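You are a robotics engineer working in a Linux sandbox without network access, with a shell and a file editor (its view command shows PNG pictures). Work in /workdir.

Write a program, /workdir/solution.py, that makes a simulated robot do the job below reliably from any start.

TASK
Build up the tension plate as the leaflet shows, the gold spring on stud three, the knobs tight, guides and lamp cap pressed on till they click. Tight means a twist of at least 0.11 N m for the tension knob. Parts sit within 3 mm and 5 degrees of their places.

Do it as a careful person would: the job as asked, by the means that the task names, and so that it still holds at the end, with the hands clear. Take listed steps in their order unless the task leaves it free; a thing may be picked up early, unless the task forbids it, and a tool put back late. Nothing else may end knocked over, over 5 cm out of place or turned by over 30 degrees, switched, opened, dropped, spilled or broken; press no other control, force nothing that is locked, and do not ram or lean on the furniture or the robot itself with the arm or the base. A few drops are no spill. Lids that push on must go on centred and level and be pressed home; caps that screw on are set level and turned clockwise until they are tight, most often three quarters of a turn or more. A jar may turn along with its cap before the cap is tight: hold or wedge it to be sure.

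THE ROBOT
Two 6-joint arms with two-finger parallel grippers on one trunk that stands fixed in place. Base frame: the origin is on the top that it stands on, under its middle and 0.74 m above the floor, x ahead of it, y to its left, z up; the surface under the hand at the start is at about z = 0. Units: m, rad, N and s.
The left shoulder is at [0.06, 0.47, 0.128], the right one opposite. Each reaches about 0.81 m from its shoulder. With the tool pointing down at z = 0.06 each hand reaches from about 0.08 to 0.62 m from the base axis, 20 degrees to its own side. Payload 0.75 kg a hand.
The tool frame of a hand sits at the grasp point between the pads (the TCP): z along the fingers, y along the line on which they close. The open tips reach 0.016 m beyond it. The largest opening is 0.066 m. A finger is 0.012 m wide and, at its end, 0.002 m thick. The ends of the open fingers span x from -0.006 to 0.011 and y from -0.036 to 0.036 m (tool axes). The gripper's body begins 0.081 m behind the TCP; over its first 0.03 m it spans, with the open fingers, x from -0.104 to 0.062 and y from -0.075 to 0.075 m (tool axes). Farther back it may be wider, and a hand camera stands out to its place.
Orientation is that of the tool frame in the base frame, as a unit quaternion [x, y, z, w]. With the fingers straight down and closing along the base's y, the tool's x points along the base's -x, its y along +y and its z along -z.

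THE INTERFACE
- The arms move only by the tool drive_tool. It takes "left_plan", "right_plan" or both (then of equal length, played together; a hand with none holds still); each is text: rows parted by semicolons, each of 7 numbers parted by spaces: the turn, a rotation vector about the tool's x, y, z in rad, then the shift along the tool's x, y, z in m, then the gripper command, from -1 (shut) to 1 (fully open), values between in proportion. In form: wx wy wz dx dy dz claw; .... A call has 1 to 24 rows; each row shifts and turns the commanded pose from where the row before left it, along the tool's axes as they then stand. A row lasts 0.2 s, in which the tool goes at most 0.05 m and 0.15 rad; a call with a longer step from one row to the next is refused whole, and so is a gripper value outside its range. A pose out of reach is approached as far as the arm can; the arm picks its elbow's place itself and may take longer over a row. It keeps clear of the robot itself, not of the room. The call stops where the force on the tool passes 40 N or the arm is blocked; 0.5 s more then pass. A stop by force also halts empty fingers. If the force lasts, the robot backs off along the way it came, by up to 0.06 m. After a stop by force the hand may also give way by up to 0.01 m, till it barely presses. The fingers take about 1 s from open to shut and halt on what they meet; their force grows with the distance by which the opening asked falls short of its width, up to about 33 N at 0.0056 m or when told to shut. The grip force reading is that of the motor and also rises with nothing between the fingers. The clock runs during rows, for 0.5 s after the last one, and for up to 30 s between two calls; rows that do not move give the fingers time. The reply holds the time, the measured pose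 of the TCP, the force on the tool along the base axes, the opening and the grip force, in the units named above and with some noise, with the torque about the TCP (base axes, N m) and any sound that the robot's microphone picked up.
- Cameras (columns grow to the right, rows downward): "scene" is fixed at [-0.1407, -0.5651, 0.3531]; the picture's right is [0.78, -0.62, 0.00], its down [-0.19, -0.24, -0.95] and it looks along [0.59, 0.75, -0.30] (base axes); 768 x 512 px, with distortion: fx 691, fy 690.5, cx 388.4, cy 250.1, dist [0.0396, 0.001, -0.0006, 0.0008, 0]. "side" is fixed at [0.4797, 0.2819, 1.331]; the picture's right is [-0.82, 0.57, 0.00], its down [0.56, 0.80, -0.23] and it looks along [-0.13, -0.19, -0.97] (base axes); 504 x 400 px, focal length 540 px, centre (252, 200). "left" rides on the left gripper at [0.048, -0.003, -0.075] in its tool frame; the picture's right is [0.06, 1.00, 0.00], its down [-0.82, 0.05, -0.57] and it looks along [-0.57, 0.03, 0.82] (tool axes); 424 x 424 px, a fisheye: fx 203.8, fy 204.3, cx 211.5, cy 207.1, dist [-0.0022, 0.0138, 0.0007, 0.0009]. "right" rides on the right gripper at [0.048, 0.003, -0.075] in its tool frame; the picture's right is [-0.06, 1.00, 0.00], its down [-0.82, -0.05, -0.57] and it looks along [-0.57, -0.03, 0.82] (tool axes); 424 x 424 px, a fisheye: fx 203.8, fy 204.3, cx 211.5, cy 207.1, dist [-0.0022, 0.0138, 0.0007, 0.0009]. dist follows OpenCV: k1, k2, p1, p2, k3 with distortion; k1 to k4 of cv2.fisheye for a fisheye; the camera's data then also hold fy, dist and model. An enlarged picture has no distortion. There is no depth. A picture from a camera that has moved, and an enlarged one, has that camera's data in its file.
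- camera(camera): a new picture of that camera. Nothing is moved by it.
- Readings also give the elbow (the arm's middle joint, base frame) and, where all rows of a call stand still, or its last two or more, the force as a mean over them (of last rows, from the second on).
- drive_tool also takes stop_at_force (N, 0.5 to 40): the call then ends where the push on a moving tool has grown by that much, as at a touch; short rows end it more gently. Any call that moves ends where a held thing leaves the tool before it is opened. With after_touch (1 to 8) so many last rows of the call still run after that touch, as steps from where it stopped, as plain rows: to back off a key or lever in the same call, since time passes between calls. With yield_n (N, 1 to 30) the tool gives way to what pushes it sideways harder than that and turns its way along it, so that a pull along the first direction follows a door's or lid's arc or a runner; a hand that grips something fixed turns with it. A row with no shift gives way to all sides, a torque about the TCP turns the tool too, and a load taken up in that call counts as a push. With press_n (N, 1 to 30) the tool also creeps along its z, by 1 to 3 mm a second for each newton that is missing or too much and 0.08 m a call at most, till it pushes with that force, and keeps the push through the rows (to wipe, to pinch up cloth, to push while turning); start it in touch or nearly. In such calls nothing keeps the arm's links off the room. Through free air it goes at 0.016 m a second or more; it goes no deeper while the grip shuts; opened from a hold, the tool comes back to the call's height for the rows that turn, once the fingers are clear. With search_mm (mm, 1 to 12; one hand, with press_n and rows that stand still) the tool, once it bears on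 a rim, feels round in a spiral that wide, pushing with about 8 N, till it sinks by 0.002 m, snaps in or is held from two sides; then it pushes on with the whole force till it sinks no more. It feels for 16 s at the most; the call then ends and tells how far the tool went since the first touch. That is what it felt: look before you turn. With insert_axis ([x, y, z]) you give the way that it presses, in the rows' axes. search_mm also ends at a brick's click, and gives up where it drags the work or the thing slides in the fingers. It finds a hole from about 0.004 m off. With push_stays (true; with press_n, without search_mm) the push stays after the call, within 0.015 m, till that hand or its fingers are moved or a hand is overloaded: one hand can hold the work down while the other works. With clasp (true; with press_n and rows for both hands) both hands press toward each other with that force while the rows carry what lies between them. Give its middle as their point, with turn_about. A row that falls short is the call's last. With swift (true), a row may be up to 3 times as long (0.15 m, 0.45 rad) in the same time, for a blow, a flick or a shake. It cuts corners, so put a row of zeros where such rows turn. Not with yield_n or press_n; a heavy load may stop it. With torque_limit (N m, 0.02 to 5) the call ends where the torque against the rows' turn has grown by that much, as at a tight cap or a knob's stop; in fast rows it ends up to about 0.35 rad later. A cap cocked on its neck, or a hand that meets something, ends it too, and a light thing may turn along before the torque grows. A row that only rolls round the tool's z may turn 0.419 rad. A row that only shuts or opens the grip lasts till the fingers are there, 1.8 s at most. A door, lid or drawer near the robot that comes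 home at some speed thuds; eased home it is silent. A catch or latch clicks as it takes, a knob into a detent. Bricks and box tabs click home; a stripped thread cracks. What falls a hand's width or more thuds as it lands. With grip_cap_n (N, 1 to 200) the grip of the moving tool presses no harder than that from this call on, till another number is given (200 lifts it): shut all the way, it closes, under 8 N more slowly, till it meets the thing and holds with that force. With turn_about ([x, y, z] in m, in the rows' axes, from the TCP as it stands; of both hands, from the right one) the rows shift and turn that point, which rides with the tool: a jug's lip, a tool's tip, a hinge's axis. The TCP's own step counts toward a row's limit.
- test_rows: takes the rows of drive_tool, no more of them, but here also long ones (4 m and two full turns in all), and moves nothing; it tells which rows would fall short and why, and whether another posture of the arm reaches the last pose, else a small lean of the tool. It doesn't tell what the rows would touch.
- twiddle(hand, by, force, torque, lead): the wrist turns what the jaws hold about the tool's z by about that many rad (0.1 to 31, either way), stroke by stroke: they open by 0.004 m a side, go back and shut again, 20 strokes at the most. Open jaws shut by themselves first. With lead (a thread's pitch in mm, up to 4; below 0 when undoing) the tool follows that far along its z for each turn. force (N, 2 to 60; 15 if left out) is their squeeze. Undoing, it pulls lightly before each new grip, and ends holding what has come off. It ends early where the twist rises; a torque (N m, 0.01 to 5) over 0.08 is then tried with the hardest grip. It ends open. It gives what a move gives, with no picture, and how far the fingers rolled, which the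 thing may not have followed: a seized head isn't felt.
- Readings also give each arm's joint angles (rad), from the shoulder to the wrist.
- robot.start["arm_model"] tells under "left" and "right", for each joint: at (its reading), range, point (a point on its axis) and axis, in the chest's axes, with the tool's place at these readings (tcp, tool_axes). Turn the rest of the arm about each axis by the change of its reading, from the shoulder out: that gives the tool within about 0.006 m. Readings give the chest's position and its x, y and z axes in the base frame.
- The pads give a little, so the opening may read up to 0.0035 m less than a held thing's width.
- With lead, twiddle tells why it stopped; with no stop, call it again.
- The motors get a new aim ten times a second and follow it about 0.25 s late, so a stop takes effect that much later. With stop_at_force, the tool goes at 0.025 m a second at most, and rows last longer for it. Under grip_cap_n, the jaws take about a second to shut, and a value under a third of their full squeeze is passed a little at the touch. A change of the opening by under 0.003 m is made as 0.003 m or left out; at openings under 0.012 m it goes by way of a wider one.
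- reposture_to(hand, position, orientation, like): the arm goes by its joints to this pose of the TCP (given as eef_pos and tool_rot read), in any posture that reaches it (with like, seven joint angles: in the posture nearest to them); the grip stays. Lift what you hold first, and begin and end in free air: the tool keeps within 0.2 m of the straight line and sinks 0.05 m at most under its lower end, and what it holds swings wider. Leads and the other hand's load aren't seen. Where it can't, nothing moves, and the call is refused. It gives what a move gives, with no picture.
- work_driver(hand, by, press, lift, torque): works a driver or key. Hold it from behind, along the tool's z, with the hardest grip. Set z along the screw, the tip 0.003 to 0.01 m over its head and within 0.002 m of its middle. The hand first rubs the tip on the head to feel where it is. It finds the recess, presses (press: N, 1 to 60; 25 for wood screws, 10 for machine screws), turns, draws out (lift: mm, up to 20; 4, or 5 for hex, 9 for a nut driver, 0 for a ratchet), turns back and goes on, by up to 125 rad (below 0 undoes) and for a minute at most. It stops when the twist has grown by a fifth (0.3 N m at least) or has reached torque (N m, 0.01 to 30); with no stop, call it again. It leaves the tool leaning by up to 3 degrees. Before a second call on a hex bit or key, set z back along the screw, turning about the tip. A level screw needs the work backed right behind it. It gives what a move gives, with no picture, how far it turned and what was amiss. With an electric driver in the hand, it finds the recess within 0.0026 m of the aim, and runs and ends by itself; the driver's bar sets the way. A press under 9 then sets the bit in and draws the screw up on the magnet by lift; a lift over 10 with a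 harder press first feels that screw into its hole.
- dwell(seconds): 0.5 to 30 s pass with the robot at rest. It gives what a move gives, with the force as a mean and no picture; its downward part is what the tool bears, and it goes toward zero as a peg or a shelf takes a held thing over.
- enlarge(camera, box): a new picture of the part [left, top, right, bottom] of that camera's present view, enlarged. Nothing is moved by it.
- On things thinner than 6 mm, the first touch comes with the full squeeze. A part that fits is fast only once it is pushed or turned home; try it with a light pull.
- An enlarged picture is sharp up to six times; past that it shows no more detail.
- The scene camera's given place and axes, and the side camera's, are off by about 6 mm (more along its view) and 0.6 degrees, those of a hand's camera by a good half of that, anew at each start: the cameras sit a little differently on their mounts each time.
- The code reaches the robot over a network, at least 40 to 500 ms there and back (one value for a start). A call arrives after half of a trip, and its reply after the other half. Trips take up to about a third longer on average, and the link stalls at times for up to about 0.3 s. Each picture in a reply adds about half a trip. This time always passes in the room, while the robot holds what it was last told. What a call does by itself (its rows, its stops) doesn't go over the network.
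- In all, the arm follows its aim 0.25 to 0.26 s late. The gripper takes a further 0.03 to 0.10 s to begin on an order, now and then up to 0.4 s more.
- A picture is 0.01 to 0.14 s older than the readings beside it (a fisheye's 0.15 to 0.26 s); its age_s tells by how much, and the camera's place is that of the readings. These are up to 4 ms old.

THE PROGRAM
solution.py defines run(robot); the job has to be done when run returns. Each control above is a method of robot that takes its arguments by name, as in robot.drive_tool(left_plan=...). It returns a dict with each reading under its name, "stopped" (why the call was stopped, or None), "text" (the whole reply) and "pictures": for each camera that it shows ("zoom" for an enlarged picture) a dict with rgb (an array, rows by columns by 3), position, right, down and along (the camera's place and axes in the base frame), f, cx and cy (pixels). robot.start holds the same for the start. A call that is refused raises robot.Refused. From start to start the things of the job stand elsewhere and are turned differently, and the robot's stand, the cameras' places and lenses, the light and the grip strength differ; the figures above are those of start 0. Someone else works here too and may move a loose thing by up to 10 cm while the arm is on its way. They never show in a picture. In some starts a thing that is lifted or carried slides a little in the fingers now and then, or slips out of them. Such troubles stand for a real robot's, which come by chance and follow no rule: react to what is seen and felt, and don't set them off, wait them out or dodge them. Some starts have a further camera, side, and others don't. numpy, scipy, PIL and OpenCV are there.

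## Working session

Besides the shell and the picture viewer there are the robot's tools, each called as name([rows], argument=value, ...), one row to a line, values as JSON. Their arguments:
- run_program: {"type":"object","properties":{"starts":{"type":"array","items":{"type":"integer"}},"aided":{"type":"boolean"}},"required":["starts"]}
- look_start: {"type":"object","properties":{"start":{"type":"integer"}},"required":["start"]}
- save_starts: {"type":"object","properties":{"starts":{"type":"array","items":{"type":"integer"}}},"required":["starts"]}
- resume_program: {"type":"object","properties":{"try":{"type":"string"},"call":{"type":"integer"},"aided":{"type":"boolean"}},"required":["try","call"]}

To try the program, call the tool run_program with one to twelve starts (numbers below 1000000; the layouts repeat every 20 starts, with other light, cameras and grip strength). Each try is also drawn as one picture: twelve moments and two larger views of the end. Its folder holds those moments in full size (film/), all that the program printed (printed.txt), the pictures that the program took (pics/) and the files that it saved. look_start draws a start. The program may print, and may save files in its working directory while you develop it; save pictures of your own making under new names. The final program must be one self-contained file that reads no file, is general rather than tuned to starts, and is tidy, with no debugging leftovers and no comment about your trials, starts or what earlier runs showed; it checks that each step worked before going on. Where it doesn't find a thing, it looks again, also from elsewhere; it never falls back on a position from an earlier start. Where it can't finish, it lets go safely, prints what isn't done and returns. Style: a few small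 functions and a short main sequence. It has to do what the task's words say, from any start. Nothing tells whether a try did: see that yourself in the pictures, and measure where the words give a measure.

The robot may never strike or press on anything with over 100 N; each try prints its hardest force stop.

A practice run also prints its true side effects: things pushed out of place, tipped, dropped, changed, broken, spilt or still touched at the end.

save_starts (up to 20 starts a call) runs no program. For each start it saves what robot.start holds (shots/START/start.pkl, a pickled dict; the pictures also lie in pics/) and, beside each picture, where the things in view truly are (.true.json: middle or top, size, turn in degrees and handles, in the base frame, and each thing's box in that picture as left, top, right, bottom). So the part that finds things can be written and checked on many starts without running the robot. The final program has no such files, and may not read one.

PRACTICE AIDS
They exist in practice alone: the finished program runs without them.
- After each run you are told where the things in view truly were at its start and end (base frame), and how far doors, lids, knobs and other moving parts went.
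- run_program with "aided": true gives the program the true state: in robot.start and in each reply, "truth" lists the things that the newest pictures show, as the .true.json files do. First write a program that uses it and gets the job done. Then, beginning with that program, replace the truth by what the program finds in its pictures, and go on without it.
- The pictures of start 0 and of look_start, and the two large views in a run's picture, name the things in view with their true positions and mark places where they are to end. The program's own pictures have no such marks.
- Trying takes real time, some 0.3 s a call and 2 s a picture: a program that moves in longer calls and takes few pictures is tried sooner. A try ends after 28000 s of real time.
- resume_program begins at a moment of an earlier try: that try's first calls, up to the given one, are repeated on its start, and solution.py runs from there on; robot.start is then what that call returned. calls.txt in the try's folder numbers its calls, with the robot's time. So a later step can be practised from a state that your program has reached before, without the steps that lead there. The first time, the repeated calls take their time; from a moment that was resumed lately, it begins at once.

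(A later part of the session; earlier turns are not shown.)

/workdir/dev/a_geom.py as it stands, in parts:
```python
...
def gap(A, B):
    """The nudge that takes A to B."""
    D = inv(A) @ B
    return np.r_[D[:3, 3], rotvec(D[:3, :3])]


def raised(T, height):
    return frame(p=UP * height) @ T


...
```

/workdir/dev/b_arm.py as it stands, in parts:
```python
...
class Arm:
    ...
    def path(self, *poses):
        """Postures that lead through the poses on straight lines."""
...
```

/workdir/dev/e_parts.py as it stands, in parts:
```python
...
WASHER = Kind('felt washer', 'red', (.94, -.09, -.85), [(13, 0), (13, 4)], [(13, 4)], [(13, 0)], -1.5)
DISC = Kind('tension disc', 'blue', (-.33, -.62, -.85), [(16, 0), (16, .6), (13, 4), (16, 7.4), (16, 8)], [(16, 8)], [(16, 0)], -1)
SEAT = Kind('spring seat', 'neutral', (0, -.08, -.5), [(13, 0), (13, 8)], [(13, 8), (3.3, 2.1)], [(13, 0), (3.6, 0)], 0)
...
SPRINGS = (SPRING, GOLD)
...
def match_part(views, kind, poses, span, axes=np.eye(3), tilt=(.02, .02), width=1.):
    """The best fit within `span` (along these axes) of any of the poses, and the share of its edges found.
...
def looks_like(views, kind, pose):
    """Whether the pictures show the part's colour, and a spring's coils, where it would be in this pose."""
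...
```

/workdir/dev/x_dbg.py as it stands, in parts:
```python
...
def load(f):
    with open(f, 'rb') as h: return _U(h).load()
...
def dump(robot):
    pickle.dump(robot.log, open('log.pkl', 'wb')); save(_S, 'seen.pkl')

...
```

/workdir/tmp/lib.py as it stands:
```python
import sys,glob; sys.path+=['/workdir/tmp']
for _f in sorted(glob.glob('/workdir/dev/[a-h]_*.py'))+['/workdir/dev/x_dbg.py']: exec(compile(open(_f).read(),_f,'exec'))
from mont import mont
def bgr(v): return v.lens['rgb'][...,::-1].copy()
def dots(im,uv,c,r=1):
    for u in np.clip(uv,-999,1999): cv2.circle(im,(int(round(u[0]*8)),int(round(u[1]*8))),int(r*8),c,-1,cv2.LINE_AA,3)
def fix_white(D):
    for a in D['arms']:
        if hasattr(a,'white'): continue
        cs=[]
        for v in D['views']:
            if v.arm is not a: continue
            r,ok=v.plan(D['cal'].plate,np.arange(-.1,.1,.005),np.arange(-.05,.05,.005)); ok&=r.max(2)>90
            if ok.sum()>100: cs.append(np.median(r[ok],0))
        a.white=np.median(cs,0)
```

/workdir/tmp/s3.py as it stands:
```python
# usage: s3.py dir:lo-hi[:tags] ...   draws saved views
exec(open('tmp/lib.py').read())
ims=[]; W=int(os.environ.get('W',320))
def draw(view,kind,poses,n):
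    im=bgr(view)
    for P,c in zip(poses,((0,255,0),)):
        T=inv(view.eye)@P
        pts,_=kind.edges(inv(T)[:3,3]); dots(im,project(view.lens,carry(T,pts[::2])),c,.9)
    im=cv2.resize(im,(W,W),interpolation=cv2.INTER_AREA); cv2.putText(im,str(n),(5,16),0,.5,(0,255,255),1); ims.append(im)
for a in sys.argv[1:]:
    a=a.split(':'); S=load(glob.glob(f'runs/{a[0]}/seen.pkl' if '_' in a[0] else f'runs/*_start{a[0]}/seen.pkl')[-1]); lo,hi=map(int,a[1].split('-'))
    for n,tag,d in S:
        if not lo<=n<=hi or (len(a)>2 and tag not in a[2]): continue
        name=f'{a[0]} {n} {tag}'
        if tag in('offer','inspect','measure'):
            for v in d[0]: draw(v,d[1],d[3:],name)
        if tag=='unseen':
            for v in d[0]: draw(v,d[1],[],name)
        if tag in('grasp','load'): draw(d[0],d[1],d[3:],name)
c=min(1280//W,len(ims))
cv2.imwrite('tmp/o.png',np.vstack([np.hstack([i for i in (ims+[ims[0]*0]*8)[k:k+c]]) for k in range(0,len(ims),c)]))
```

```bash
cd /workdir && awk '/next tension knob on stud 2/{f=1} f' runs/032_start218/dbg.txt | grep -v -e ' plate \[' -e 'fits' | cut -c1-200 | head -120
```

```text
[755 1380] DONE; next tension knob on stud 2 real 2014 cpu 57
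[763 1399] measured tension knob spot [410.68 -17.85  28.  ] middle [409.19 -13.99  29.36] axis [0. 0. 1.] 0.51
[763 1399]     tone [-0.13 -0.1   0.12]
[763 1399]  route 6.4 left 10 left 10 least 2.6
[768 1421]   grasp left lean 10 stretch 0.57 moved [-3.2  -1.48 -0.01] 0.64
[774 1429]    at [-0.23  0.86 -1.86] False
[777 1434]    load tension knob [ 3.92  0.56 20.18] change [-0.59  0.56 -0.18  0.31  0.23 -0.  ] 0.7 0.0221
[777 1434]   insert left cost 3.4 stretch 0.381 lean 10
[782 1449]    load tension knob [ 3.94  0.63 20.23] change [-0.02  0.06 -0.05  0.07  0.12 -0.  ] 0.66 0.0221
[787 1457]    felt [-1.27 -5.13  0.26] []
[794 1467]    gate [-0.53  0.5  -0.09] tilt [-0.59  1.73]
[796 1469]    down [-0.3  -0.12 -1.45] of 3.2 [-3.1, -0.9, 5.8] []
[797 1471]    down [-0.39 -0.58 -1.73] of 3.2 [-3.5, -0.1, 6.2] []
[798 1488]    down [-0.73 -0.88 -4.11] of 3.2 [0.5, 0.6, 4.4] ['the left tool went since the first touch: [-0.0001, -0.0001, -0.0003]']
[808 1507]   inspect tension knob left [ 0.49 -0.79  0.19 -0.17  0.09 -0.  ] 0.39
[808 1507]   tighten left lean 0.0 stretch 0.407
[818 1526]     centred [ 0.58 -0.93 34.62] [-0.61  0.08  0.16]
[820 1534]    stroke 0 rise -0.7 q6 -2.78 [ 1.85 -1.54 -0.68 -0.07  0.09  0.05] 0.0235 False
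[824 1550]    stroke 1 rise -1.5 q6 -2.78 [-0.31  0.62  0.29 -0.06  0.05  0.03] 0.0225 False
[833 1566]     centred [-1.85  0.85  0.67] [ 0.22 -0.37 -0.62]
[835 1573]    stroke 2 rise -2.4 q6 -2.78 [ 0.56 -1.32  0.01 -0.04  0.07  0.06] 0.0232 False
[839 1587]    stroke 3 rise -3.2 q6 -2.77 [ 0.21 -1.01  0.62 -0.02  0.03  0.05] 0.0223 False
[843 1603]    stroke 4 rise -4.1 q6 -2.77 [-0.27 -0.6   0.28  0.01  0.06  0.05] 0.0232 False
[847 1618]    stroke 5 rise -5.0 q6 -2.77 [ 2.02 -3.18 -0.25 -0.05  0.02  0.07] 0.0225 False
[851 1634]    stroke 6 rise -5.8 q6 -2.77 [ 0.04 -0.9  -0.34 -0.05  0.09  0.13] 0.0232 False
[855 1644]    stroke 7 rise -5.9 q6 2.06 [-0.1   0.4   0.6  -0.01  0.01 -0.15] 0.0228 stopped in row 3 (left hand): the torque grew by the amount asked; the
[862 1656]    twist 0.03 [0.   0.23 0.22]
[871 1672]   inspect tension knob left [ 0.41 -0.1  -1.97  0.07 -0.22 -0.  ] 0.28
[871 1672] TROUBLE tension knob on stud 2 the tension knob does not sit home
[883 1698]   inspect tension knob left [ 0.24 -1.05 -6.19  0.12 -0.19  0.  ] 0.56
[883 1698]   tighten left lean 0.0 stretch 0.406
[893 1718]     centred [-1.13  1.26 36.79] [ 0.24 -0.47  0.11]
[895 1721]    stroke 0 rise -6.2 q6 2.57 [ 0.8  -0.2   0.5   0.01 -0.01 -0.08] 0.0225 stopped in row 2 (left hand): the torque grew by the amount asked; the
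[902 1733]    twist 0.03 [0.   0.25 0.27]
[911 1749]   inspect tension knob left [ 0.56 -0.3  -1.87  0.18 -0.81 -0.  ] 0.27
[911 1749] TROUBLE tension knob on stud 2 the tension knob does not sit home
[923 1776]   inspect tension knob left [ 0.55 -0.43 -2.01 -0.31 -0.83 -0.  ] 0.23
[957 1837] parts 9 cap:224,190 guide:294,-161 guide:264,-568 knob:410,-76 guide:422,110 guide:264,-599 guide:436,-161 knob:369,248 guide:258,-397
[964 1850] measured tension knob spot [368.72 247.67  36.  ] middle [379.27 240.8   21.25] axis [ 1.    0.01 -0.  ] 0.28
[972 1872] measured tension knob spot [410.03 -76.25  28.  ] middle [408.26 -77.37  29.68] axis [0. 0. 1.] 0.72
[972 1872]     tone [-0.15 -0.1   0.01]
[972 1872]  route 11.4 left 25 left 25 least 0.1
[974 1876]  relay 12 7.1 right 0 0 [0.   0.   1.   0.14 0.02 0.01]
[978 1891]   grasp right lean 0 stretch 0.535 moved [-0.5   0.1   0.17] 0.68
[983 1897]    at [-0.15  0.02  0.21] False
[986 1902]    load tension knob [ 3.2  -0.15 19.87] change [ 0.42 -0.15  0.12  0.03  0.08  0.  ] 0.88 0.0221
[990 1919]    touch [139.65  17.03  -0.68] [0.8, 0.1, 1.0] STOP
[991 1920]    touch [139.39  15.95  -0.79] [-0.5, -2.0, 0.0] STOP
[1002 1947] measured tension knob spot [139.33  15.9    8.46] middle [138.42  17.94   8.29] axis [0. 0. 1.] 0.64
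[1002 1947]     tone [-0.14 -0.12  0.41]
[1002 1947]  route 0.1 left 0 left 0 least 0.1
[1004 1954]   grasp left lean 0 stretch 0.47 moved [ 0.36  0.69 -0.04] 0.5
[1010 1962]    at [-0.51  1.47 -1.98] False
[1013 1966]    load tension knob [ 2.47  0.45 18.85] change [ 0.26  0.45  0.05 -0.7   0.1   0.  ] 0.71 0.0221
[1013 1966]   insert left cost 0.3 stretch 0.417 lean 0
[1016 1971]    load tension knob [ 2.49  0.54 18.9 ] change [-0.03  0.08 -0.04  0.1   0.15 -0.  ] 0.76 0.0221
[1019 1977]    felt [1.7  1.63 9.49] []
[1024 1984]    gate [ 3.46 -1.04  9.77] tilt [-0.96  3.14]
[1025 1985]    down [ 2.6  -0.83  8.88] of 3.2 [-1.0, 0.5, -0.2] ["stopped in row 3 (left hand): the force on the tool changed by as much as was asked; the commanded pose now lies on the row's line, a
[1026 1988]    down [ 4.06 -1.77  8.66] of 3.2 [-0.8, 0.0, 4.3] []
[1027 2005]    down [ 4.42 -2.57  8.6 ] of 3.2 [1.3, 2.3, 7.4] ['the left tool went since the first touch: [0.0004, -0.0007, 0.0]']
[1031 2008]    load tension knob [ 2.36  0.44 18.73] change [ 0.13 -0.09  0.16  0.96  1.09 -0.  ] 0.56 0.0221
[1034 2014]    felt [3.03 1.42 8.86] []
[1039 2021]    gate [ 3.19 -0.66  8.55] tilt [-0.58  0.64]
[1040 2022]    down [ 2.83 -0.34  8.26] of 3.2 [-0.3, 0.6, -0.1] ["stopped in row 3 (left hand): the force on the tool changed by as much as was asked; the commanded pose now lies on the row's line, a
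[1041 2025]    down [ 4.13 -1.5   8.05] of 3.2 [-0.4, 1.2, 2.7] []
[1042 2042]    down [ 3.27 -3.63  8.22] of 3.2 [2.3, 2.0, 6.5] ['the left tool went since the first touch: [-0.0007, -0.0022, 0.0]']
[1046 2046]    load tension knob [ 2.54  0.63 18.73] change [-0.18  0.19  0.    0.34  2.04 -0.  ] 0.75 0.0221
[1050 2052]    felt [2.54 2.9  8.53] []
[1056 2061]    gate [ 3.56 -1.    8.72] tilt [0.25 1.9 ]
[1057 2062]    down [ 2.69 -0.72  9.04] of 3.2 [-0.9, 0.5, -0.4] ["stopped in row 3 (left hand): the force on the tool changed by as much as was asked; the commanded pose now lies on the row's line, a
[1058 2064]    down [ 3.95 -1.66  8.73] of 3.2 [-2.1, 1.6, 7.3] []
[1059 2081]    down [7.04 3.58 8.61] of 3.2 [-4.4, 4.4, 8.4] ['the left tool went since the first touch: [0.0033, 0.0053, -0.0002]']
[1060 2084] TROUBLE tension knob on stud 2 the tension knob would not go on
[1072 2124]    touch [307.09  13.38  19.07] [0.2, -0.3, 1.6] STOP
[1073 2125]    touch [307.76  11.18  18.94] [-0.7, -0.5, 1.4] STOP
[1082 2140]   inspect tension knob left [ 0.59 -1.03 -6.22  0.16 -0.17  0.  ] 0.6
[1082 2140]   tighten left lean 0.0 stretch 0.406
[1093 2161]     centred [-1.65 -0.6  39.15] [0.55 0.23 0.31]
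[1095 2165]    stroke 0 rise -6.3 q6 2.33 [ 0.4   1.6  -1.3   0.02 -0.05 -0.07] 0.0232 stopped in row 3 (left hand): the torque grew by the amount asked; the
[1103 2177]    twist 0.04 [0.   0.11 0.18 0.2 ]
[1112 2193]   inspect tension knob left [ 0.48 -0.96 -6.08  0.12  0.07 -0.  ] 0.59
[1112 2193] DONE; next tension knob on stud 3 real 3490 cpu 82
[1119 2206] measured tension knob spot [307.81  11.21  28.19] middle [308.25  11.18  29.03] axis [0. 0. 1.] 0.61
[1119 2206]     tone [-0.15 -0.11  0.75]
[1119 2206]  route 0.1 left 0 left 0 least 0.1
[1121 2213]   grasp left lean 0 stretch 0.532 moved [ 0.23  0.18 -0.1 ] 0.63
[1126 2219]    at [-0.28 -0.56 -0.21] False
[1129 2224]    load tension knob [ 3.34  0.5  19.82] change [ 0.16  0.5   0.01  0.14 -0.09 -0.  ] 0.75 0.0221
[1129 2224]   insert left cost 0.2 stretch 0.452 lean 0
[1132 2228]    load tension knob [ 3.31  0.5  19.83] change [ 0.03  0.   -0.01  0.02  0.1  -0.  ] 0.67 0.0221
[1137 2236]    felt [-0.61 -3.87  0.14] []
[1144 2246]    gate [-0.06  0.23 -0.8 ] tilt [-0.    1.78]
[1146 2248]    down [-0.5  -0.04 -1.31] of 3.2 [-1.6, 0.0, 8.1] []
[1147 2250]    down [-0.88 -0.76 -3.49] of 3.2 [-3.5, 1.3, 13.2] []
[1157 2268]   inspect tension knob left [ 0.03 -0.73  0.84 -0.1  -0.17 -0.  ] 0.65
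[1157 2268]   tighten left lean 0.0 stretch 0.449
[1167 2288]     centred [-1.64  0.18 33.24] [ 0.59 -0.23 -1.1 ]
[1169 2295]    stroke 0 rise -0.0 q6 -2.66 [ 1.28 -1.55 -0.18  0.09 -0.02  0.02] 0.0235 False
[1173 2309]    stroke 1 rise -0.9 q6 -2.65 [ 1.72 -2.48 -0.23  0.09 -0.01  0.05] 0.0223 False
[1177 2324]    stroke 2 rise -1.7 q6 -2.65 [ 0.06 -0.24 -0.22  0.03 -0.02  0.05] 0.0232 False
[1181 2339]    stroke 3 rise -2.6 q6 -2.65 [-0.14 -0.13  0.11 -0.08 -0.02  0.03] 0.0225 False
[1190 2355]     centred [-1.88  1.23 -0.28] [-0.33  0.07 -0.33]
[1192 2362]    stroke 4 rise -3.4 q6 -2.66 [ 0.74 -0.67  0.39  0.    0.02  0.04] 0.0232 False
[1196 2376]    stroke 5 rise -4.3 q6 -2.66 [ 1.97 -3.57  0.03 -0.1  -0.03  0.05] 0.0225 False
[1206 2393]     centred [ 1.02  2.09 -0.04] [-0.89 -0.31 -0.88]
[1208 2400]    stroke 6 rise -5.2 q6 -2.65 [ 1.69 -1.95  0.4   0.01  0.03  0.07] 0.023 False
[1212 2411]    stroke 7 rise -5.2 q6 2.22 [-0.1   0.3   1.3   0.04  0.11 -0.12] 0.0228 stopped in row 3 (left hand): the torque grew by the amount asked; the
[1219 2422]    twist 0.03 [0.   0.17 0.24]
[1228 2439]   inspect tension knob left [ 0.2  -0.22 -2.32  0.03 -0.26 -0.  ] 0.28
[1228 2439] TROUBLE tension knob on stud 3 the tension knob does not sit home
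[1241 2468]   inspect tension knob left [ 0.21 -0.53 -4.48 -0.11 -0.19 -0.  ] 0.37
[1275 2532] parts 9 cap:223,190 guide:298,-163 spring:350,139 guide:421,109 guide:437,-164 spring:355,191 guide:264,-567 guide:264,-598 knob:374,150
[1282 2547] measured tension knob spot [373.77 150.16  36.  ] middle [375.46 153.07  29.74] axis [-0.  1. -0.] 0.24
[1316 2611] parts 11 guide:295,-161 cap:224,190 guide:421,109 spring:351,188 guide:264,-567 spring:368,175 guide:438,-164 spring:346,137 guide:264,-599 spring:276,298 spring:294,-132
[1323 2624] measured tension knob spot [368.47 174.61  36.  ] middle [352.59 166.38  46.27] axis [-0.56 -0.83  0.  ] 0.18
[1330 2641] measured tension knob spot [351.09 188.02  36.  ] middle [348.75 173.74  38.09] axis [-0.68  0.73 -0.  ] 0.12
[1337 2656] measured tension knob spot [346.3  136.79  36.  ] middle [348.05 155.42  23.98] axis [0.41 0.91 0.  ] 0.11
[1344 2673] measured tension knob spot [421.3  109.05  13.  ] middle [415.97 106.01   9.91] axis [ 0.06 -1.   -0.  ] 0.19
[1351 2689] measured tension knob spot [275.53 298.44  36.  ] middle [280.28 287.78  29.3 ] axis [-0.01  1.   -0.  ] 0.22
```

```bash
cd /workdir && python3 tmp/s3.py 032_start218:805-925:inspect 032_start218:1225-1245:inspect && cp tmp/o.png tmp/a.png && python3 tmp/s3.py 032_start203:870-920 && grep -E '^ *(88[3-9]|89[0-9])' runs/032_start203/calls.txt | cut -c1-260
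```

```text
883 1668.7 s drive_tool
884 1671.1 s drive_tool
885 1672.3 s drive_tool
886 1673.5 s drive_tool
887 1674.7 s drive_tool
888 1675.8 s drive_tool
889 1677.0 s drive_tool
890 1678.2 s drive_tool
891 1679.3 s drive_tool
892 1680.5 s drive_tool
893 1682.7 s drive_tool
894 1691.5 s drive_tool
895 1693.3 s drive_tool
896 1695.5 s drive_tool
897 1697.9 s drive_tool
898 1703.3 s drive_tool
899 1706.5 s drive_tool
```

View /workdir/tmp/a.png

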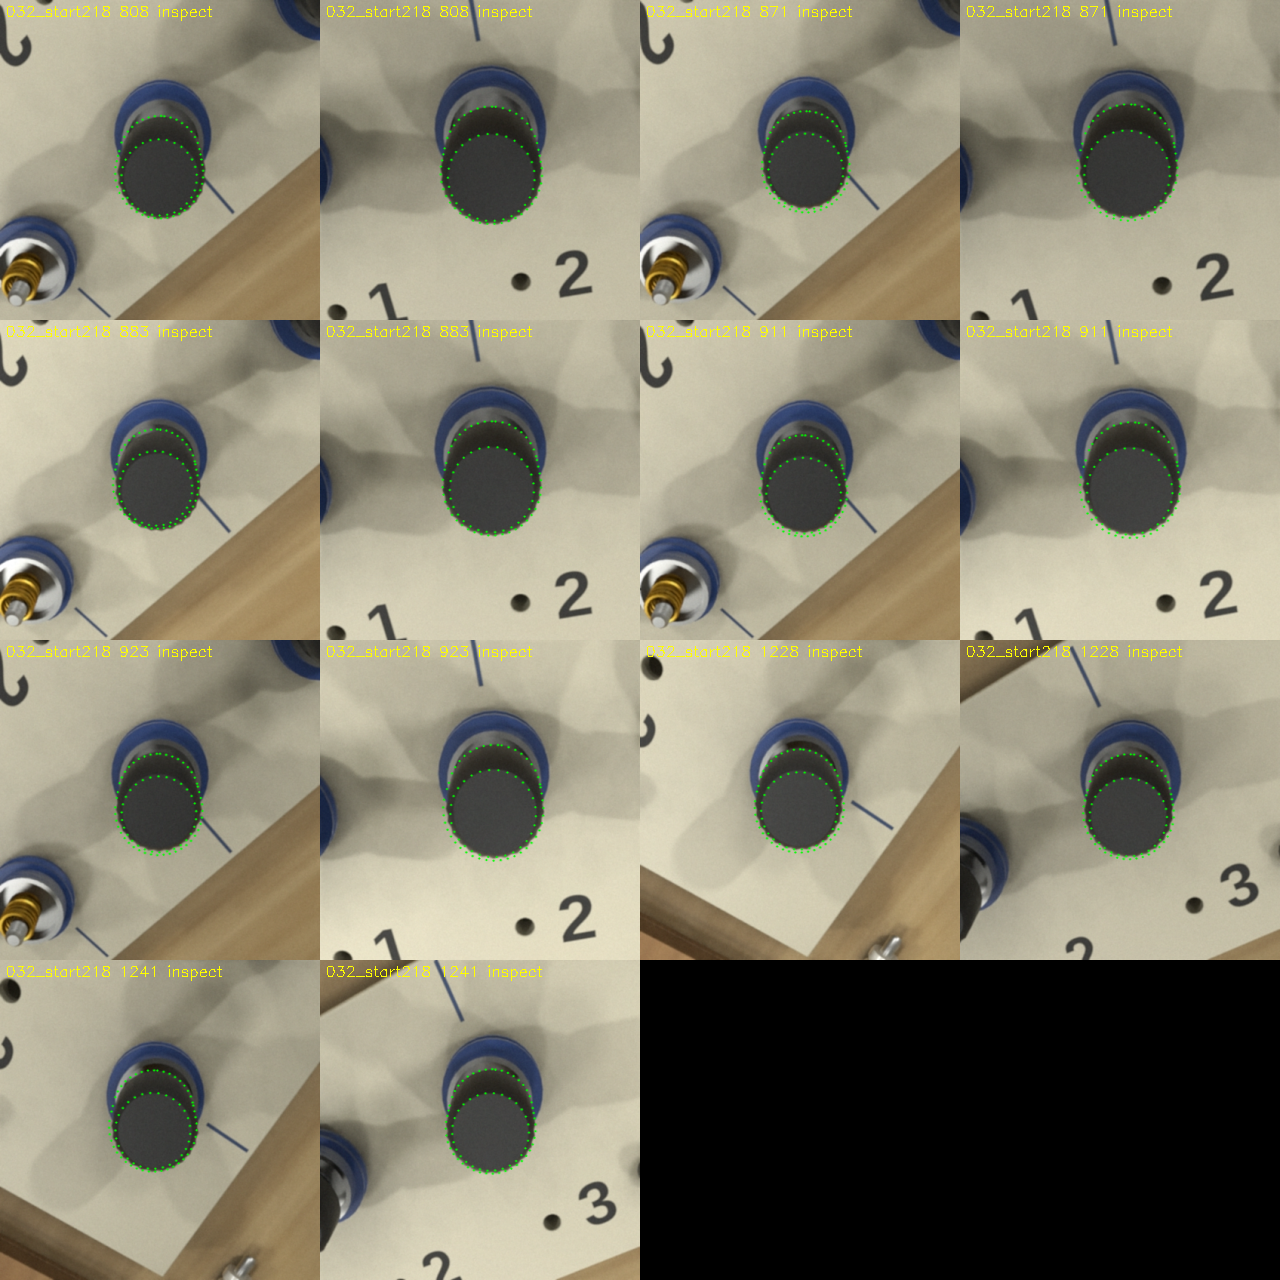

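View /workdir/tmp/o.png

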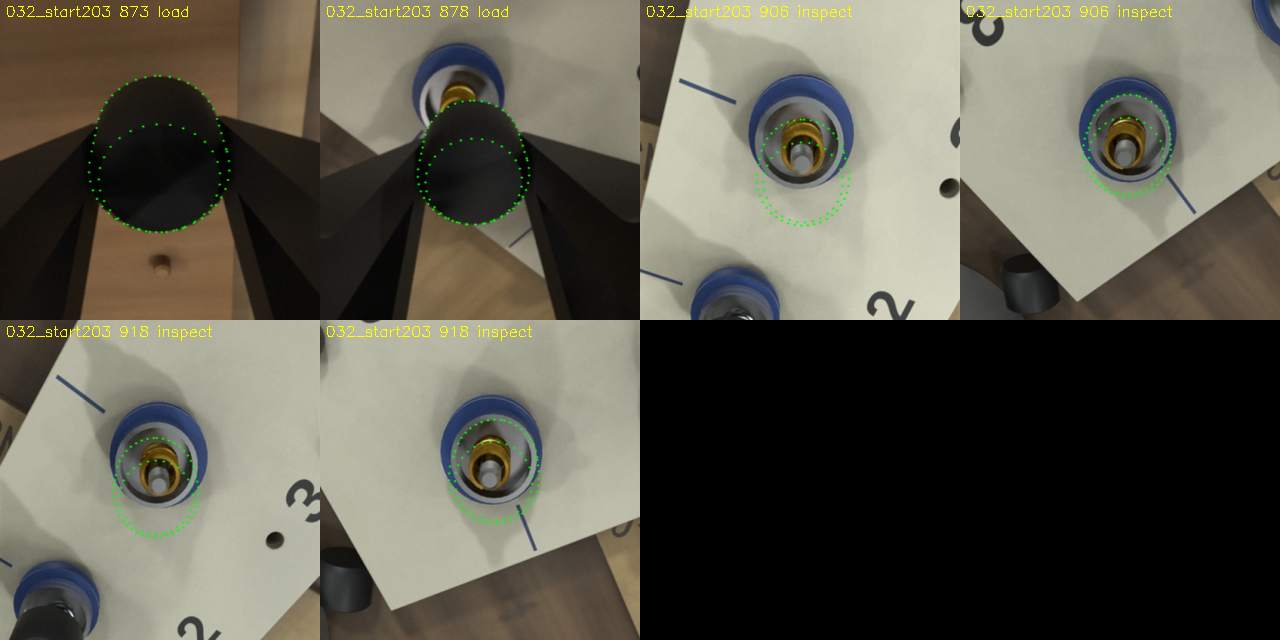

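```bash
cd /workdir && cat > tmp/k3.py <<'EOF'
import pickle,sys,numpy as np
np.set_printoptions(precision=1,suppress=True,linewidth=200)
L=pickle.load(open(f'runs/{sys.argv[1]}/log.pkl','rb')); lo,hi=map(int,sys.argv[2].split('-'))
for n,name,kw,r in L:
    if lo<=n<=hi and name=='drive_tool':
        s='left' if 'left_plan' in kw else 'right'
        ex=[l for l in r['text'].split('\n') if not l.startswith(('left', 'right', 'chest', 't:', 'stops so', 'truth'))]
        print(n,s[0],{k:v for k,v in kw.items() if 'plan' not in k and k!='insert_axis'},np.array(r[s+'_eef_pos'])*1e3,r[s+'_ft_force'],r[s+'_moment'],r[s+'_opening'],r[s+'_grasp_force'],str(ex)[:int(sys.argv[3]) if len(sys.argv)>3 else 100])
EOF
python3 tmp/k3.py 032_start203 879-897 400; for f in runs/03[02]_*/dbg.txt; do awk -v f=$(dirname $f) '/DONE; next/{k=($0 ~ /next tension knob/)} k&&/ felt| down| search|inspect tension knob/{gsub(/\x27.*/,""); printf "%s", ($0 ~ / felt/ ? "\n" substr(f,6) : ""); $1="";$2=""; if($0 ~ /inspect/){ if(!seen) printf " | I %s", $NF; seen=1 } else {seen=0; sub(/of 3.2/,""); printf " |%s", $0}}' $f; done | cut -c1-230
```

```text
879 r {'stop_at_force': 8} [154.5  12.3 100.8] [0.9, 0.3, 0.5] [-0.02, 0.02, 0.03] 0.0221 33.1 []
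880 r {'stop_at_force': 8} [154.5  11.9  97.3] [0.7, -0.2, 0.2] [-0.06, -0.01, -0.01] 0.0221 32.7 []
881 r {'stop_at_force': 8} [154.6  13.   93.5] [0.3, 0.2, 0.3] [-0.02, 0.02, -0.01] 0.0221 32.8 []
882 r {'stop_at_force': 8} [154.6  12.4  91.3] [-0.7, 0.1, 0.5] [-0.03, -0.01, -0.02] 0.0221 33.3 []
883 r {'press_n': 4} [154.4  11.7  89.3] [-1.1, -0.3, 1.4] [0.03, 0.01, 0.0] 0.0221 33.1 []
884 r {} [154.2  11.4 100.4] [0.9, 0.3, -0.9] [-0.03, 0.0, 0.0] 0.0221 32.8 []
885 r {} [154.3  10.8  98.9] [0.7, 3.5, 0.1] [-0.04, 0.0, -0.03] 0.0221 32.7 []
886 r {} [153.8   9.3  97.7] [0.4, 3.3, 0.8] [-0.02, -0.01, 0.01] 0.0221 33.0 []
887 r {} [153.8   9.1  97.2] [0.5, 2.9, 0.3] [0.01, 0.03, 0.0] 0.0221 32.9 []
888 r {} [153.2   8.6  92.6] [0.6, 2.1, 0.4] [-0.03, 0.01, 0.01] 0.0221 32.8 []
889 r {} [151.6   8.7  91.8] [0.4, 3.0, 0.3] [-0.04, 0.01, 0.04] 0.0221 33.2 []
890 r {} [151.8   7.9  90.3] [0.6, 2.3, 0.3] [-0.04, -0.01, -0.01] 0.0221 32.9 []
891 r {'stop_at_force': 8} [151.7   8.9  89.9] [0.1, 1.4, -0.3] [-0.05, 0.03, 0.02] 0.0221 33.2 []
892 r {'stop_at_force': 8} [152.    9.   88.3] [0.7, 2.1, 3.2] [-0.05, 0.04, -0.02] 0.0221 33.0 []
893 r {'press_n': 6} [152.4   8.9  87.9] [0.6, -0.2, 6.9] [-0.07, 0.0, 0.0] 0.0221 32.6 []
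894 r {'press_n': 6, 'search_mm': 3} [153.1   8.6  85.1] [0.3, -0.1, 0.2] [0.12, 0.13, 0.0] 0.0221 33.2 ['the right tool went since the first touch: [0.0006, -0.0004, -0.0026]', 'stopped in row 8 (right hand): it sank and bears again, or is held from two sides; the commanded pose is now the measured one']
895 r {} [153.2   9.4  87.7] [-0.4, -0.8, -0.7] [0.04, -0.03, 0.02] 0.0221 32.6 []
896 r {'grip_cap_n': 200} [153.3  11.5  86.9] [1.4, 3.3, -0.2] [-0.01, -0.03, 0.02] 0.0381 0.1 []
897 r {} [152.9   9.6 137. ] [-0.2, 0.3, -0.9] [0.01, 0.01, -0.04] 0.0381 0.1 []
 | I 0.17
030_start102 |  felt [ 2.46 -2.82 0.17] [] |  down [-0.2 -0.76 -2.05]  [1.4, -1.7, 0.0] None | I 0.64
030_start102 |  felt [ 1.96 -2.43 -0.15] [] |  down [ 0.93 -0.4 -3.76]  [2.1, 1.9, 1.4] None | I 0.71
030_start102 |  felt [ 0.74 -3.97 -0.2 ] [] |  down [ 0.21 -0.19 -3.68]  [1.1, 2.1, 3.5] None | I 0.71
030_start104 |  felt [ 3.7 0.36 -0.57] [] |  down [ 0.6 -0.68 -1.76]  [1.2, 5.8, 4.8] None |  search [ 0.71 -0.79 -4.25] [ |  down [ 0.71 -0.79 -4.25]  [0.0, 3.0, 7.3] None | I 0.68
030_start104 |  felt [ 3.99 -0.29 -0.44] [] |  down [ 0.28 -0.35 -1.84]  [1.8, -0.9, 0.7] None |  search [ 0.72 -0.67 -4.52] [ |  down [ 0.72 -0.67 -4.52]  [1.0, -0.3, 8.6] None | I 0.67
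030_start104 |  felt [ 3.01 -0.61 0.12] [] |  down [ 0.27 -0.28 -3.13]  [2.7, -2.5, 0.7] None | I 0.65
030_start106 |  felt [ 0.68 -4.83 0.65] [] |  down [ 0.54 0.41 -1.83]  [2.1, -3.2, 0.6] None |  search [-0.75 -0.32 -5.02] [ |  down [-0.75 -0.32 -5.02]  [-5.4, 5.5, 6.1] None | I 0.68
030_start106 |  felt [-1.31 4.58 -0.5 ] [] |  down [-0.24 -0.23 -3.39]  [0.7, 0.5, 4.5] None | I 0.67
030_start106 |  felt [ 2.52 -0.59 -0.2 ] [] |  down [ 0.3 -0.5 -1.59]  [0.2, -1.3, 0.6] None |  search [ 0.35 -0.54 -4.69] [ |  down [ 0.35 -0.54 -4.69]  [-2.9, 3.5, 9.3] None | I 0.68
030_start113 |  felt [ 3.69 2.45 -0.05] [] |  down [ 0.26 -0.11 -3.37]  [2.3, -0.2, 2.6] None | I 0.66
030_start113 |  felt [ 5.1 0.93 -0.27] [] |  down [-0.11 1.16 -0.71]  [0.1, -1.5, 6.1] None |  search [ 0.74 0.58 -3.93] [ |  down [ 0.74 0.58 -3.93]  [0.6, 1.3, -2.9] STOP | I 0.69
030_start113 |  felt [ 0.75 -2.85 -0.39] [] |  down [-0.22 0.29 -3.61]  [2.2, 1.3, 3.0] None | I 0.64
030_start114 |  felt [-1.6 3.89 0.28] [] |  down [-0.02 0.34 -3.4 ]  [0.2, 3.0, 6.7] None | I 0.54
030_start114 |  felt [ 5.75 1.57 -0.61] [] |  down [ 0.22 -0. -1.18]  [-0.2, -2.2, 3.0] None |  search [ 0.94 0.49 -3.8 ] [ |  down [ 0.94 0.49 -3.8 ]  [0.5, 1.0, -1.9] STOP | I 0.56
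030_start114 |  felt [-1.85 -3.12 0.99] [] |  down [ 0.4 -0.35 -0.57]  [0.2, -1.6, 4.6] None |  search [-0.91 -0.31 -4.2 ] [ |  down [-0.91 -0.31 -4.2 ]  [1.6, 0.2, 0.2] STOP | I 0.53
030_start117 |  felt [-4.01 4.08 0.77] [] |  down [ 0.15 -0.6 -1.33]  [0.9, -0.2, -0.4] STOP |  search [ 0.24 -0.61 -4.32] [ |  down [ 0.24 -0.61 -4.32]  [1.5, -2.5, 6.5] None | I 0.69
030_start117 |  felt [ 1.87 -5.06 -0.5 ] [] |  down [ 0.73 -0.84 -1.24]  [-4.6, -0.5, 8.7] None |  search [ 0.07 -0.96 -3.94] [ |  down [ 0.07 -0.96 -3.94]  [1.3, -1.4, -0.7] STOP | I 0.66
030_start117 |  felt [ 2.82 -2.83 0.01] [] |  down [ 0.66 -0.86 -1.39]  [0.4, -2.2, 3.6] None |  search [ 0.5 -1.03 -4.12] [ |  down [ 0.5 -1.03 -4.12]  [1.4, -1.5, -2.6] STOP | I 0.68
032_start203 |  felt [ 3.72 -1.92 0.12] [] |  down [ 0.42 -0.4 -4.17]  [1.8, 1.1, 1.5] [] | I 0.75
032_start203 |  felt [ 4.31 0.72 -0.51] [] |  down [ 0.16 1.46 -0.7 ]  [0.8, 0.1, 4.9] [] |  down [ 0.31 1.29 -0.87]  [0.8, 0.4, 6.5] [] |  down [ 0.53 -0.31 -4.09]  [1.6, -0.1, 1.0] [ | I 0.77
032_start203 |  felt [ 2.06 3.09 -0.04] [] |  down [-0.31 0.39 -0.98]  [0.7, 2.1, 3.2] [] |  down [ 0.1 0.47 -1.29]  [0.6, -0.2, 6.9] [] |  down [ 0.82 0.02 -4.18]  [0.3, -0.1, 0.2] [ | I 0.17
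032_start210 |  felt [ 1.06 -2.51 0.55] [] |  down [ 1.07 -0.95 0.12]  [2.5, -0.1, 8.2] [] |  down [ 1.01 -0.63 0.13]  [1.3, 0.1, 7.6] [] |  down [-0.96 -0.43 -3.56]  [-0.7, -0.7, 0.5] [ | I 0.64
032_start210 |  felt [3.59 0.32 0.53] [] |  down [ 0.45 1.32 -0.28]  [1.4, 1.5, 6.1] [] |  down [ 0.44 1.42 -0.28]  [1.7, 0.4, 7.2] [] |  down [ 0.22 -1.53 -4.02]  [1.6, 1.3, 0.2] [ | I 0.71
032_start210 |  felt [3.14 1.99 0.65] [] |  down [ 0.23 0.41 -1.04]  [1.6, 2.8, 3.1] [] |  down [ 0.36 0.04 -1.31]  [1.4, -1.0, 6.9] [] |  down [ 0.18 -1.19 -4.29]  [0.3, -0.1, 0.9] [ | I 0.74
032_start218 |  felt [ 1.54 -4.02 0.8 ] [] |  down [ 0.36 -0.75 -1.19]  [-2.8, 0.0, 8.0] [] |  down [ 0.09 -1.08 -3.72]  [2.1, -1.2, 4.7] [] | I 0.61
032_start218 |  felt [-1.27 -5.13 0.26] [] |  down [-0.3 -0.12 -1.45]  [-3.1, -0.9, 5.8] [] |  down [-0.39 -0.58 -1.73]  [-3.5, -0.1, 6.2] [] |  down [-0.73 -0.88 -4.11]  [0.5, 0.6, 4.4] [ | I 0.39
032_start218 |  felt [1.7 1.63 9.49] [] |  down [ 2.6 -0.83 8.88]  [-1.0, 0.5, -0.2] ["stopped in row 3 (left hand): the force on the tool changed by as much as was asked; the commanded pose now lies on the row |  down [ 4.06 -1.7
032_start218 |  felt [3.03 1.42 8.86] [] |  down [ 2.83 -0.34 8.26]  [-0.3, 0.6, -0.1] ["stopped in row 3 (left hand): the force on the tool changed by as much as was asked; the commanded pose now lies on the row |  down [ 4.13 -1
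032_start218 |  felt [2.54 2.9 8.53] [] |  down [ 2.69 -0.72 9.04]  [-0.9, 0.5, -0.4] ["stopped in row 3 (left hand): the force on the tool changed by as much as was asked; the commanded pose now lies on the row |  down [ 3.95 -1.
032_start218 |  felt [-0.61 -3.87 0.14] [] |  down [-0.5 -0.04 -1.31]  [-1.6, 0.0, 8.1] [] |  down [-0.88 -0.76 -3.49]  [-3.5, 1.3, 13.2] [] | I 0.65
032_start219 |  felt [-3.1 -2.64 -0.43] [] |  down [ 0.27 -0.7 -0.99]  [-1.1, 0.4, 7.4] [] |  down [ 0.03 -0.7 -1.22]  [-1.4, 0.0, 6.1] [] |  down [-0.53 -0.54 -3.62]  [-3.0, -5.2, 7.3] [ | I 0.6
032_start219 |  felt [ 2.79 -3.22 -0.35] [] |  down [ 0.31 -0.95 -2.56]  [1.3, -3.7, -0.3] [] | I 0.7
032_start219 |  felt [-4.73 0.57 3.04] [] |  down [-0.57 -0.04 -0.78]  [0.0, -1.3, -0.2] ["stopped in row 3 (left hand): the force on the tool changed by as much as was asked; the commanded pose now lies on the row |  down [-0.49 
032_start219 |  felt [-4.65 0.26 1.64] [] |  down [-0.48 0.42 -3.56]  [-1.1, 0.4, 5.1] [] | I 0.72
```

```bash
cd /workdir && cat > tmp/i1.py <<'EOF'
exec(open('tmp/lib.py').read())
MISS=[None]
def dbg(*a):
    if 'tone' in a[0]: MISS[0]=a[1]
import collections
rows=collections.defaultdict(list)
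for run in sorted(glob.glob('runs/'+sys.argv[1])):
    if not os.path.exists(run+'/seen.pkl'): continue
    for n,tag,d in load(run+'/seen.pkl'):
        if tag!='inspect' or d[1] in SPRINGS: continue
        views,kind,pose,seen=d
        if kind in (WASHER,DISC,SEAT) and n%3: continue
        s0,h0=match_part(views, kind, [pose], np.array([.002, .002, .008]))
        s1,h1=match_part(views, kind, [raised(pose,h) for h in np.arange(-.006,.007,.003)], np.array([.002, .002, .002]))
        looks_like(views,kind,s1)
        rows[kind.name].append((run[5:],n,gap(pose,s0)[2]*1e3,h0,gap(pose,s1)[2]*1e3,h1,np.abs(MISS[0]).max()))
pickle.dump(dict(rows),open('tmp/i1.pkl','wb'))
for k,R in rows.items():
    print(k,len(R))
    A=np.array([r[2:] for r in R]); print('  share old',np.percentile(A[:,1],[0,10,50]),'new',np.percentile(A[:,3],[0,10,50]),'tone',np.percentile(A[:,4],[50,90,100]))
    for r in R:
        if abs(r[2]-r[4])>.8 or min(r[3],r[5])<.48 or r[6]>1: print('    ',r[0],r[1],np.array(r[2:]))
EOF
time python3 tmp/i1.py '03[012]_*'
```

```text
felt washer 21
  share old [0.03 0.6  0.75] new [0.03 0.64 0.76] tone [0.2  0.3  1.96]
     030_start107 222 [0.92 0.03 6.96 0.03 1.96]
spring seat 24
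  share old [0.13 0.17 0.62] new [0.17 0.19 0.65] tone [0.31 2.27 2.28]
     030_start107 1098 [1.57 0.17 1.57 0.17 2.28]
     030_start107 1527 [0.39 0.15 3.34 0.17 2.27]
     030_start107 1743 [1.74 0.18 1.74 0.18 2.26]
     030_start107 2175 [2.99 0.22 2.82 0.21 2.28]
     031_start3 429 [1.45 0.13 0.62 0.2  2.08]
     032_start205 666 [ 0.47  0.45 -0.65  0.62  0.57]
tension knob 85
  share old [0.11 0.17 0.65] new [0.09 0.19 0.66] tone [0.61 1.64 1.92]
     030_start102 728 [-5.85  0.18 -4.43  0.19  1.92]
     030_start104 778 [-3.61  0.39 -5.61  0.73  0.71]
     030_start104 817 [-5.68  0.16 -4.61  0.18  1.66]
     030_start104 971 [-2.49  0.28 -5.6   0.7   0.59]
     031_start0 700 [-7.22  0.15 -2.42  0.18  1.79]
     031_start0 763 [-6.15  0.18 -5.05  0.19  1.66]
     031_start3 669 [-5.95  0.11  0.01  0.17  1.77]
     032_start203 906 [-6.72  0.17 -4.35  0.09  1.51]
     032_start203 918 [-8.02  0.11 -2.16  0.17  1.64]
     032_start203 1083 [-4.23  0.17 -1.77  0.19  1.66]
     032_start203 1171 [-4.26  0.17 -1.45  0.19  1.68]
     032_start203 1326 [-4.24  0.13 -1.21  0.17  1.74]
     032_start203 1481 [-4.03  0.18 -1.49  0.17  1.64]
     032_start203 1644 [-6.4   0.11 -2.33  0.19  1.63]
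     032_start203 1799 [-4.03  0.12 -3.6   0.2   1.45]
     032_start218 808 [ 0.19  0.39 -0.18  0.63  0.41]
     032_start218 871 [-1.97  0.28 -5.96  0.59  0.43]
     032_start218 911 [-1.87  0.27 -5.53  0.61  0.57]
     032_start218 923 [-2.01  0.23 -6.02  0.56  0.46]
     032_start218 1228 [-2.32  0.28 -5.31  0.64  0.62]
     032_start218 1241 [-4.48  0.37 -5.22  0.68  0.61]
     032_start218 1499 [-2.4   0.28 -5.9   0.66  0.81]
     032_start218 1743 [-2.52  0.28 -5.73  0.64  0.71]
     032_start218 1980 [-4.58  0.47 -5.79  0.66  0.71]
     032_start218 2009 [-4.93  0.65 -5.8   0.66  0.65]
thread guide 65
  share old [0.04 0.06 0.61] new [0.03 0.06 0.67] tone [0.24 0.33 0.4 ]
     030_start102 1211 [2.98 0.78 4.   0.79 0.25]
     030_start102 1348 [-0.92  0.71 -2.12  0.74  0.27]
     030_start102 1472 [1.16 0.61 0.25 0.69 0.06]
     030_start104 1345 [6.06 0.37 4.85 0.64 0.27]
     030_start104 1359 [5.26 0.43 4.   0.49 0.17]
     030_start104 1381 [3.19 0.75 4.96 0.63 0.34]
     030_start104 1413 [ 0.52  0.62 -0.28  0.77  0.15]
     030_start104 1444 [7.15 0.05 1.97 0.07 0.24]
     030_start104 1543 [5.17 0.8  5.99 0.79 0.23]
     030_start106 1160 [5.37 0.07 1.94 0.08 0.27]
     030_start106 1253 [3.35 0.54 0.41 0.69 0.22]
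     030_start106 1291 [7.34 0.07 6.15 0.07 0.27]
     030_start106 1494 [7.14 0.07 6.06 0.03 0.27]
     030_start106 1620 [7.12 0.07 5.11 0.04 0.26]
     030_start106 1736 [7.3  0.07 6.18 0.06 0.27]
     030_start106 1851 [7.34 0.05 5.99 0.03 0.26]
     030_start106 1966 [ 7.13  0.07 -2.03  0.04  0.26]
     030_start106 2087 [7.44 0.04 6.01 0.04 0.26]
     030_start106 2220 [7.13 0.05 5.99 0.03 0.26]
     030_start113 1223 [6.57 0.05 7.23 0.08 0.15]
     030_start113 1262 [8.14 0.06 6.86 0.05 0.15]
     030_start114 1359 [6.02 0.08 4.95 0.07 0.24]
     030_start114 1394 [4.34 0.07 6.06 0.07 0.24]
     030_start114 1657 [6.31 0.07 5.66 0.06 0.24]
     030_start114 1800 [3.91 0.07 3.09 0.08 0.23]
     030_start114 1966 [4.22 0.05 3.59 0.08 0.24]
     030_start114 2135 [ 7.26  0.08 -2.79  0.06  0.24]
     030_start114 2300 [6.   0.07 3.28 0.07 0.24]
     030_start114 2455 [6.52 0.09 3.4  0.07 0.23]
     030_start114 2599 [4.02 0.07 3.12 0.07 0.23]
     030_start117 1069 [5.08 0.68 4.19 0.7  0.2 ]
     030_start117 1341 [ 0.56  0.69 -0.41  0.86  0.07]
     031_start0 977 [ 8.18  0.04 -0.17  0.07  0.2 ]
     031_start3 853 [8.32 0.06 7.24 0.06 0.22]
lamp cap 14
  share old [0.03 0.24 0.79] new [0.05 0.27 0.8 ] tone [0.26 1.49 1.97]
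     031_start0 1123 [5.72 0.04 0.65 0.09 1.97]
     031_start3 995 [-3.2   0.03  0.63  0.05  1.96]
tension disc 24
  share old [0.06 0.07 0.79] new [0.07 0.11 0.8 ] tone [0.27 2.21 4.01]
     030_start106 276 [ 6.47  0.06 -3.53  0.12  1.75]
     030_start110 285 [ 6.55  0.06 -5.21  0.1   2.66]
     030_start110 387 [-0.81  0.1  -2.84  0.12  1.9 ]
     030_start114 318 [2.62 0.09 0.32 0.1  4.01]
     031_start3 324 [ 3.75  0.06 -6.22  0.07  2.34]
real	0m42.791s
user	0m40.649s
sys	0m2.229s
```

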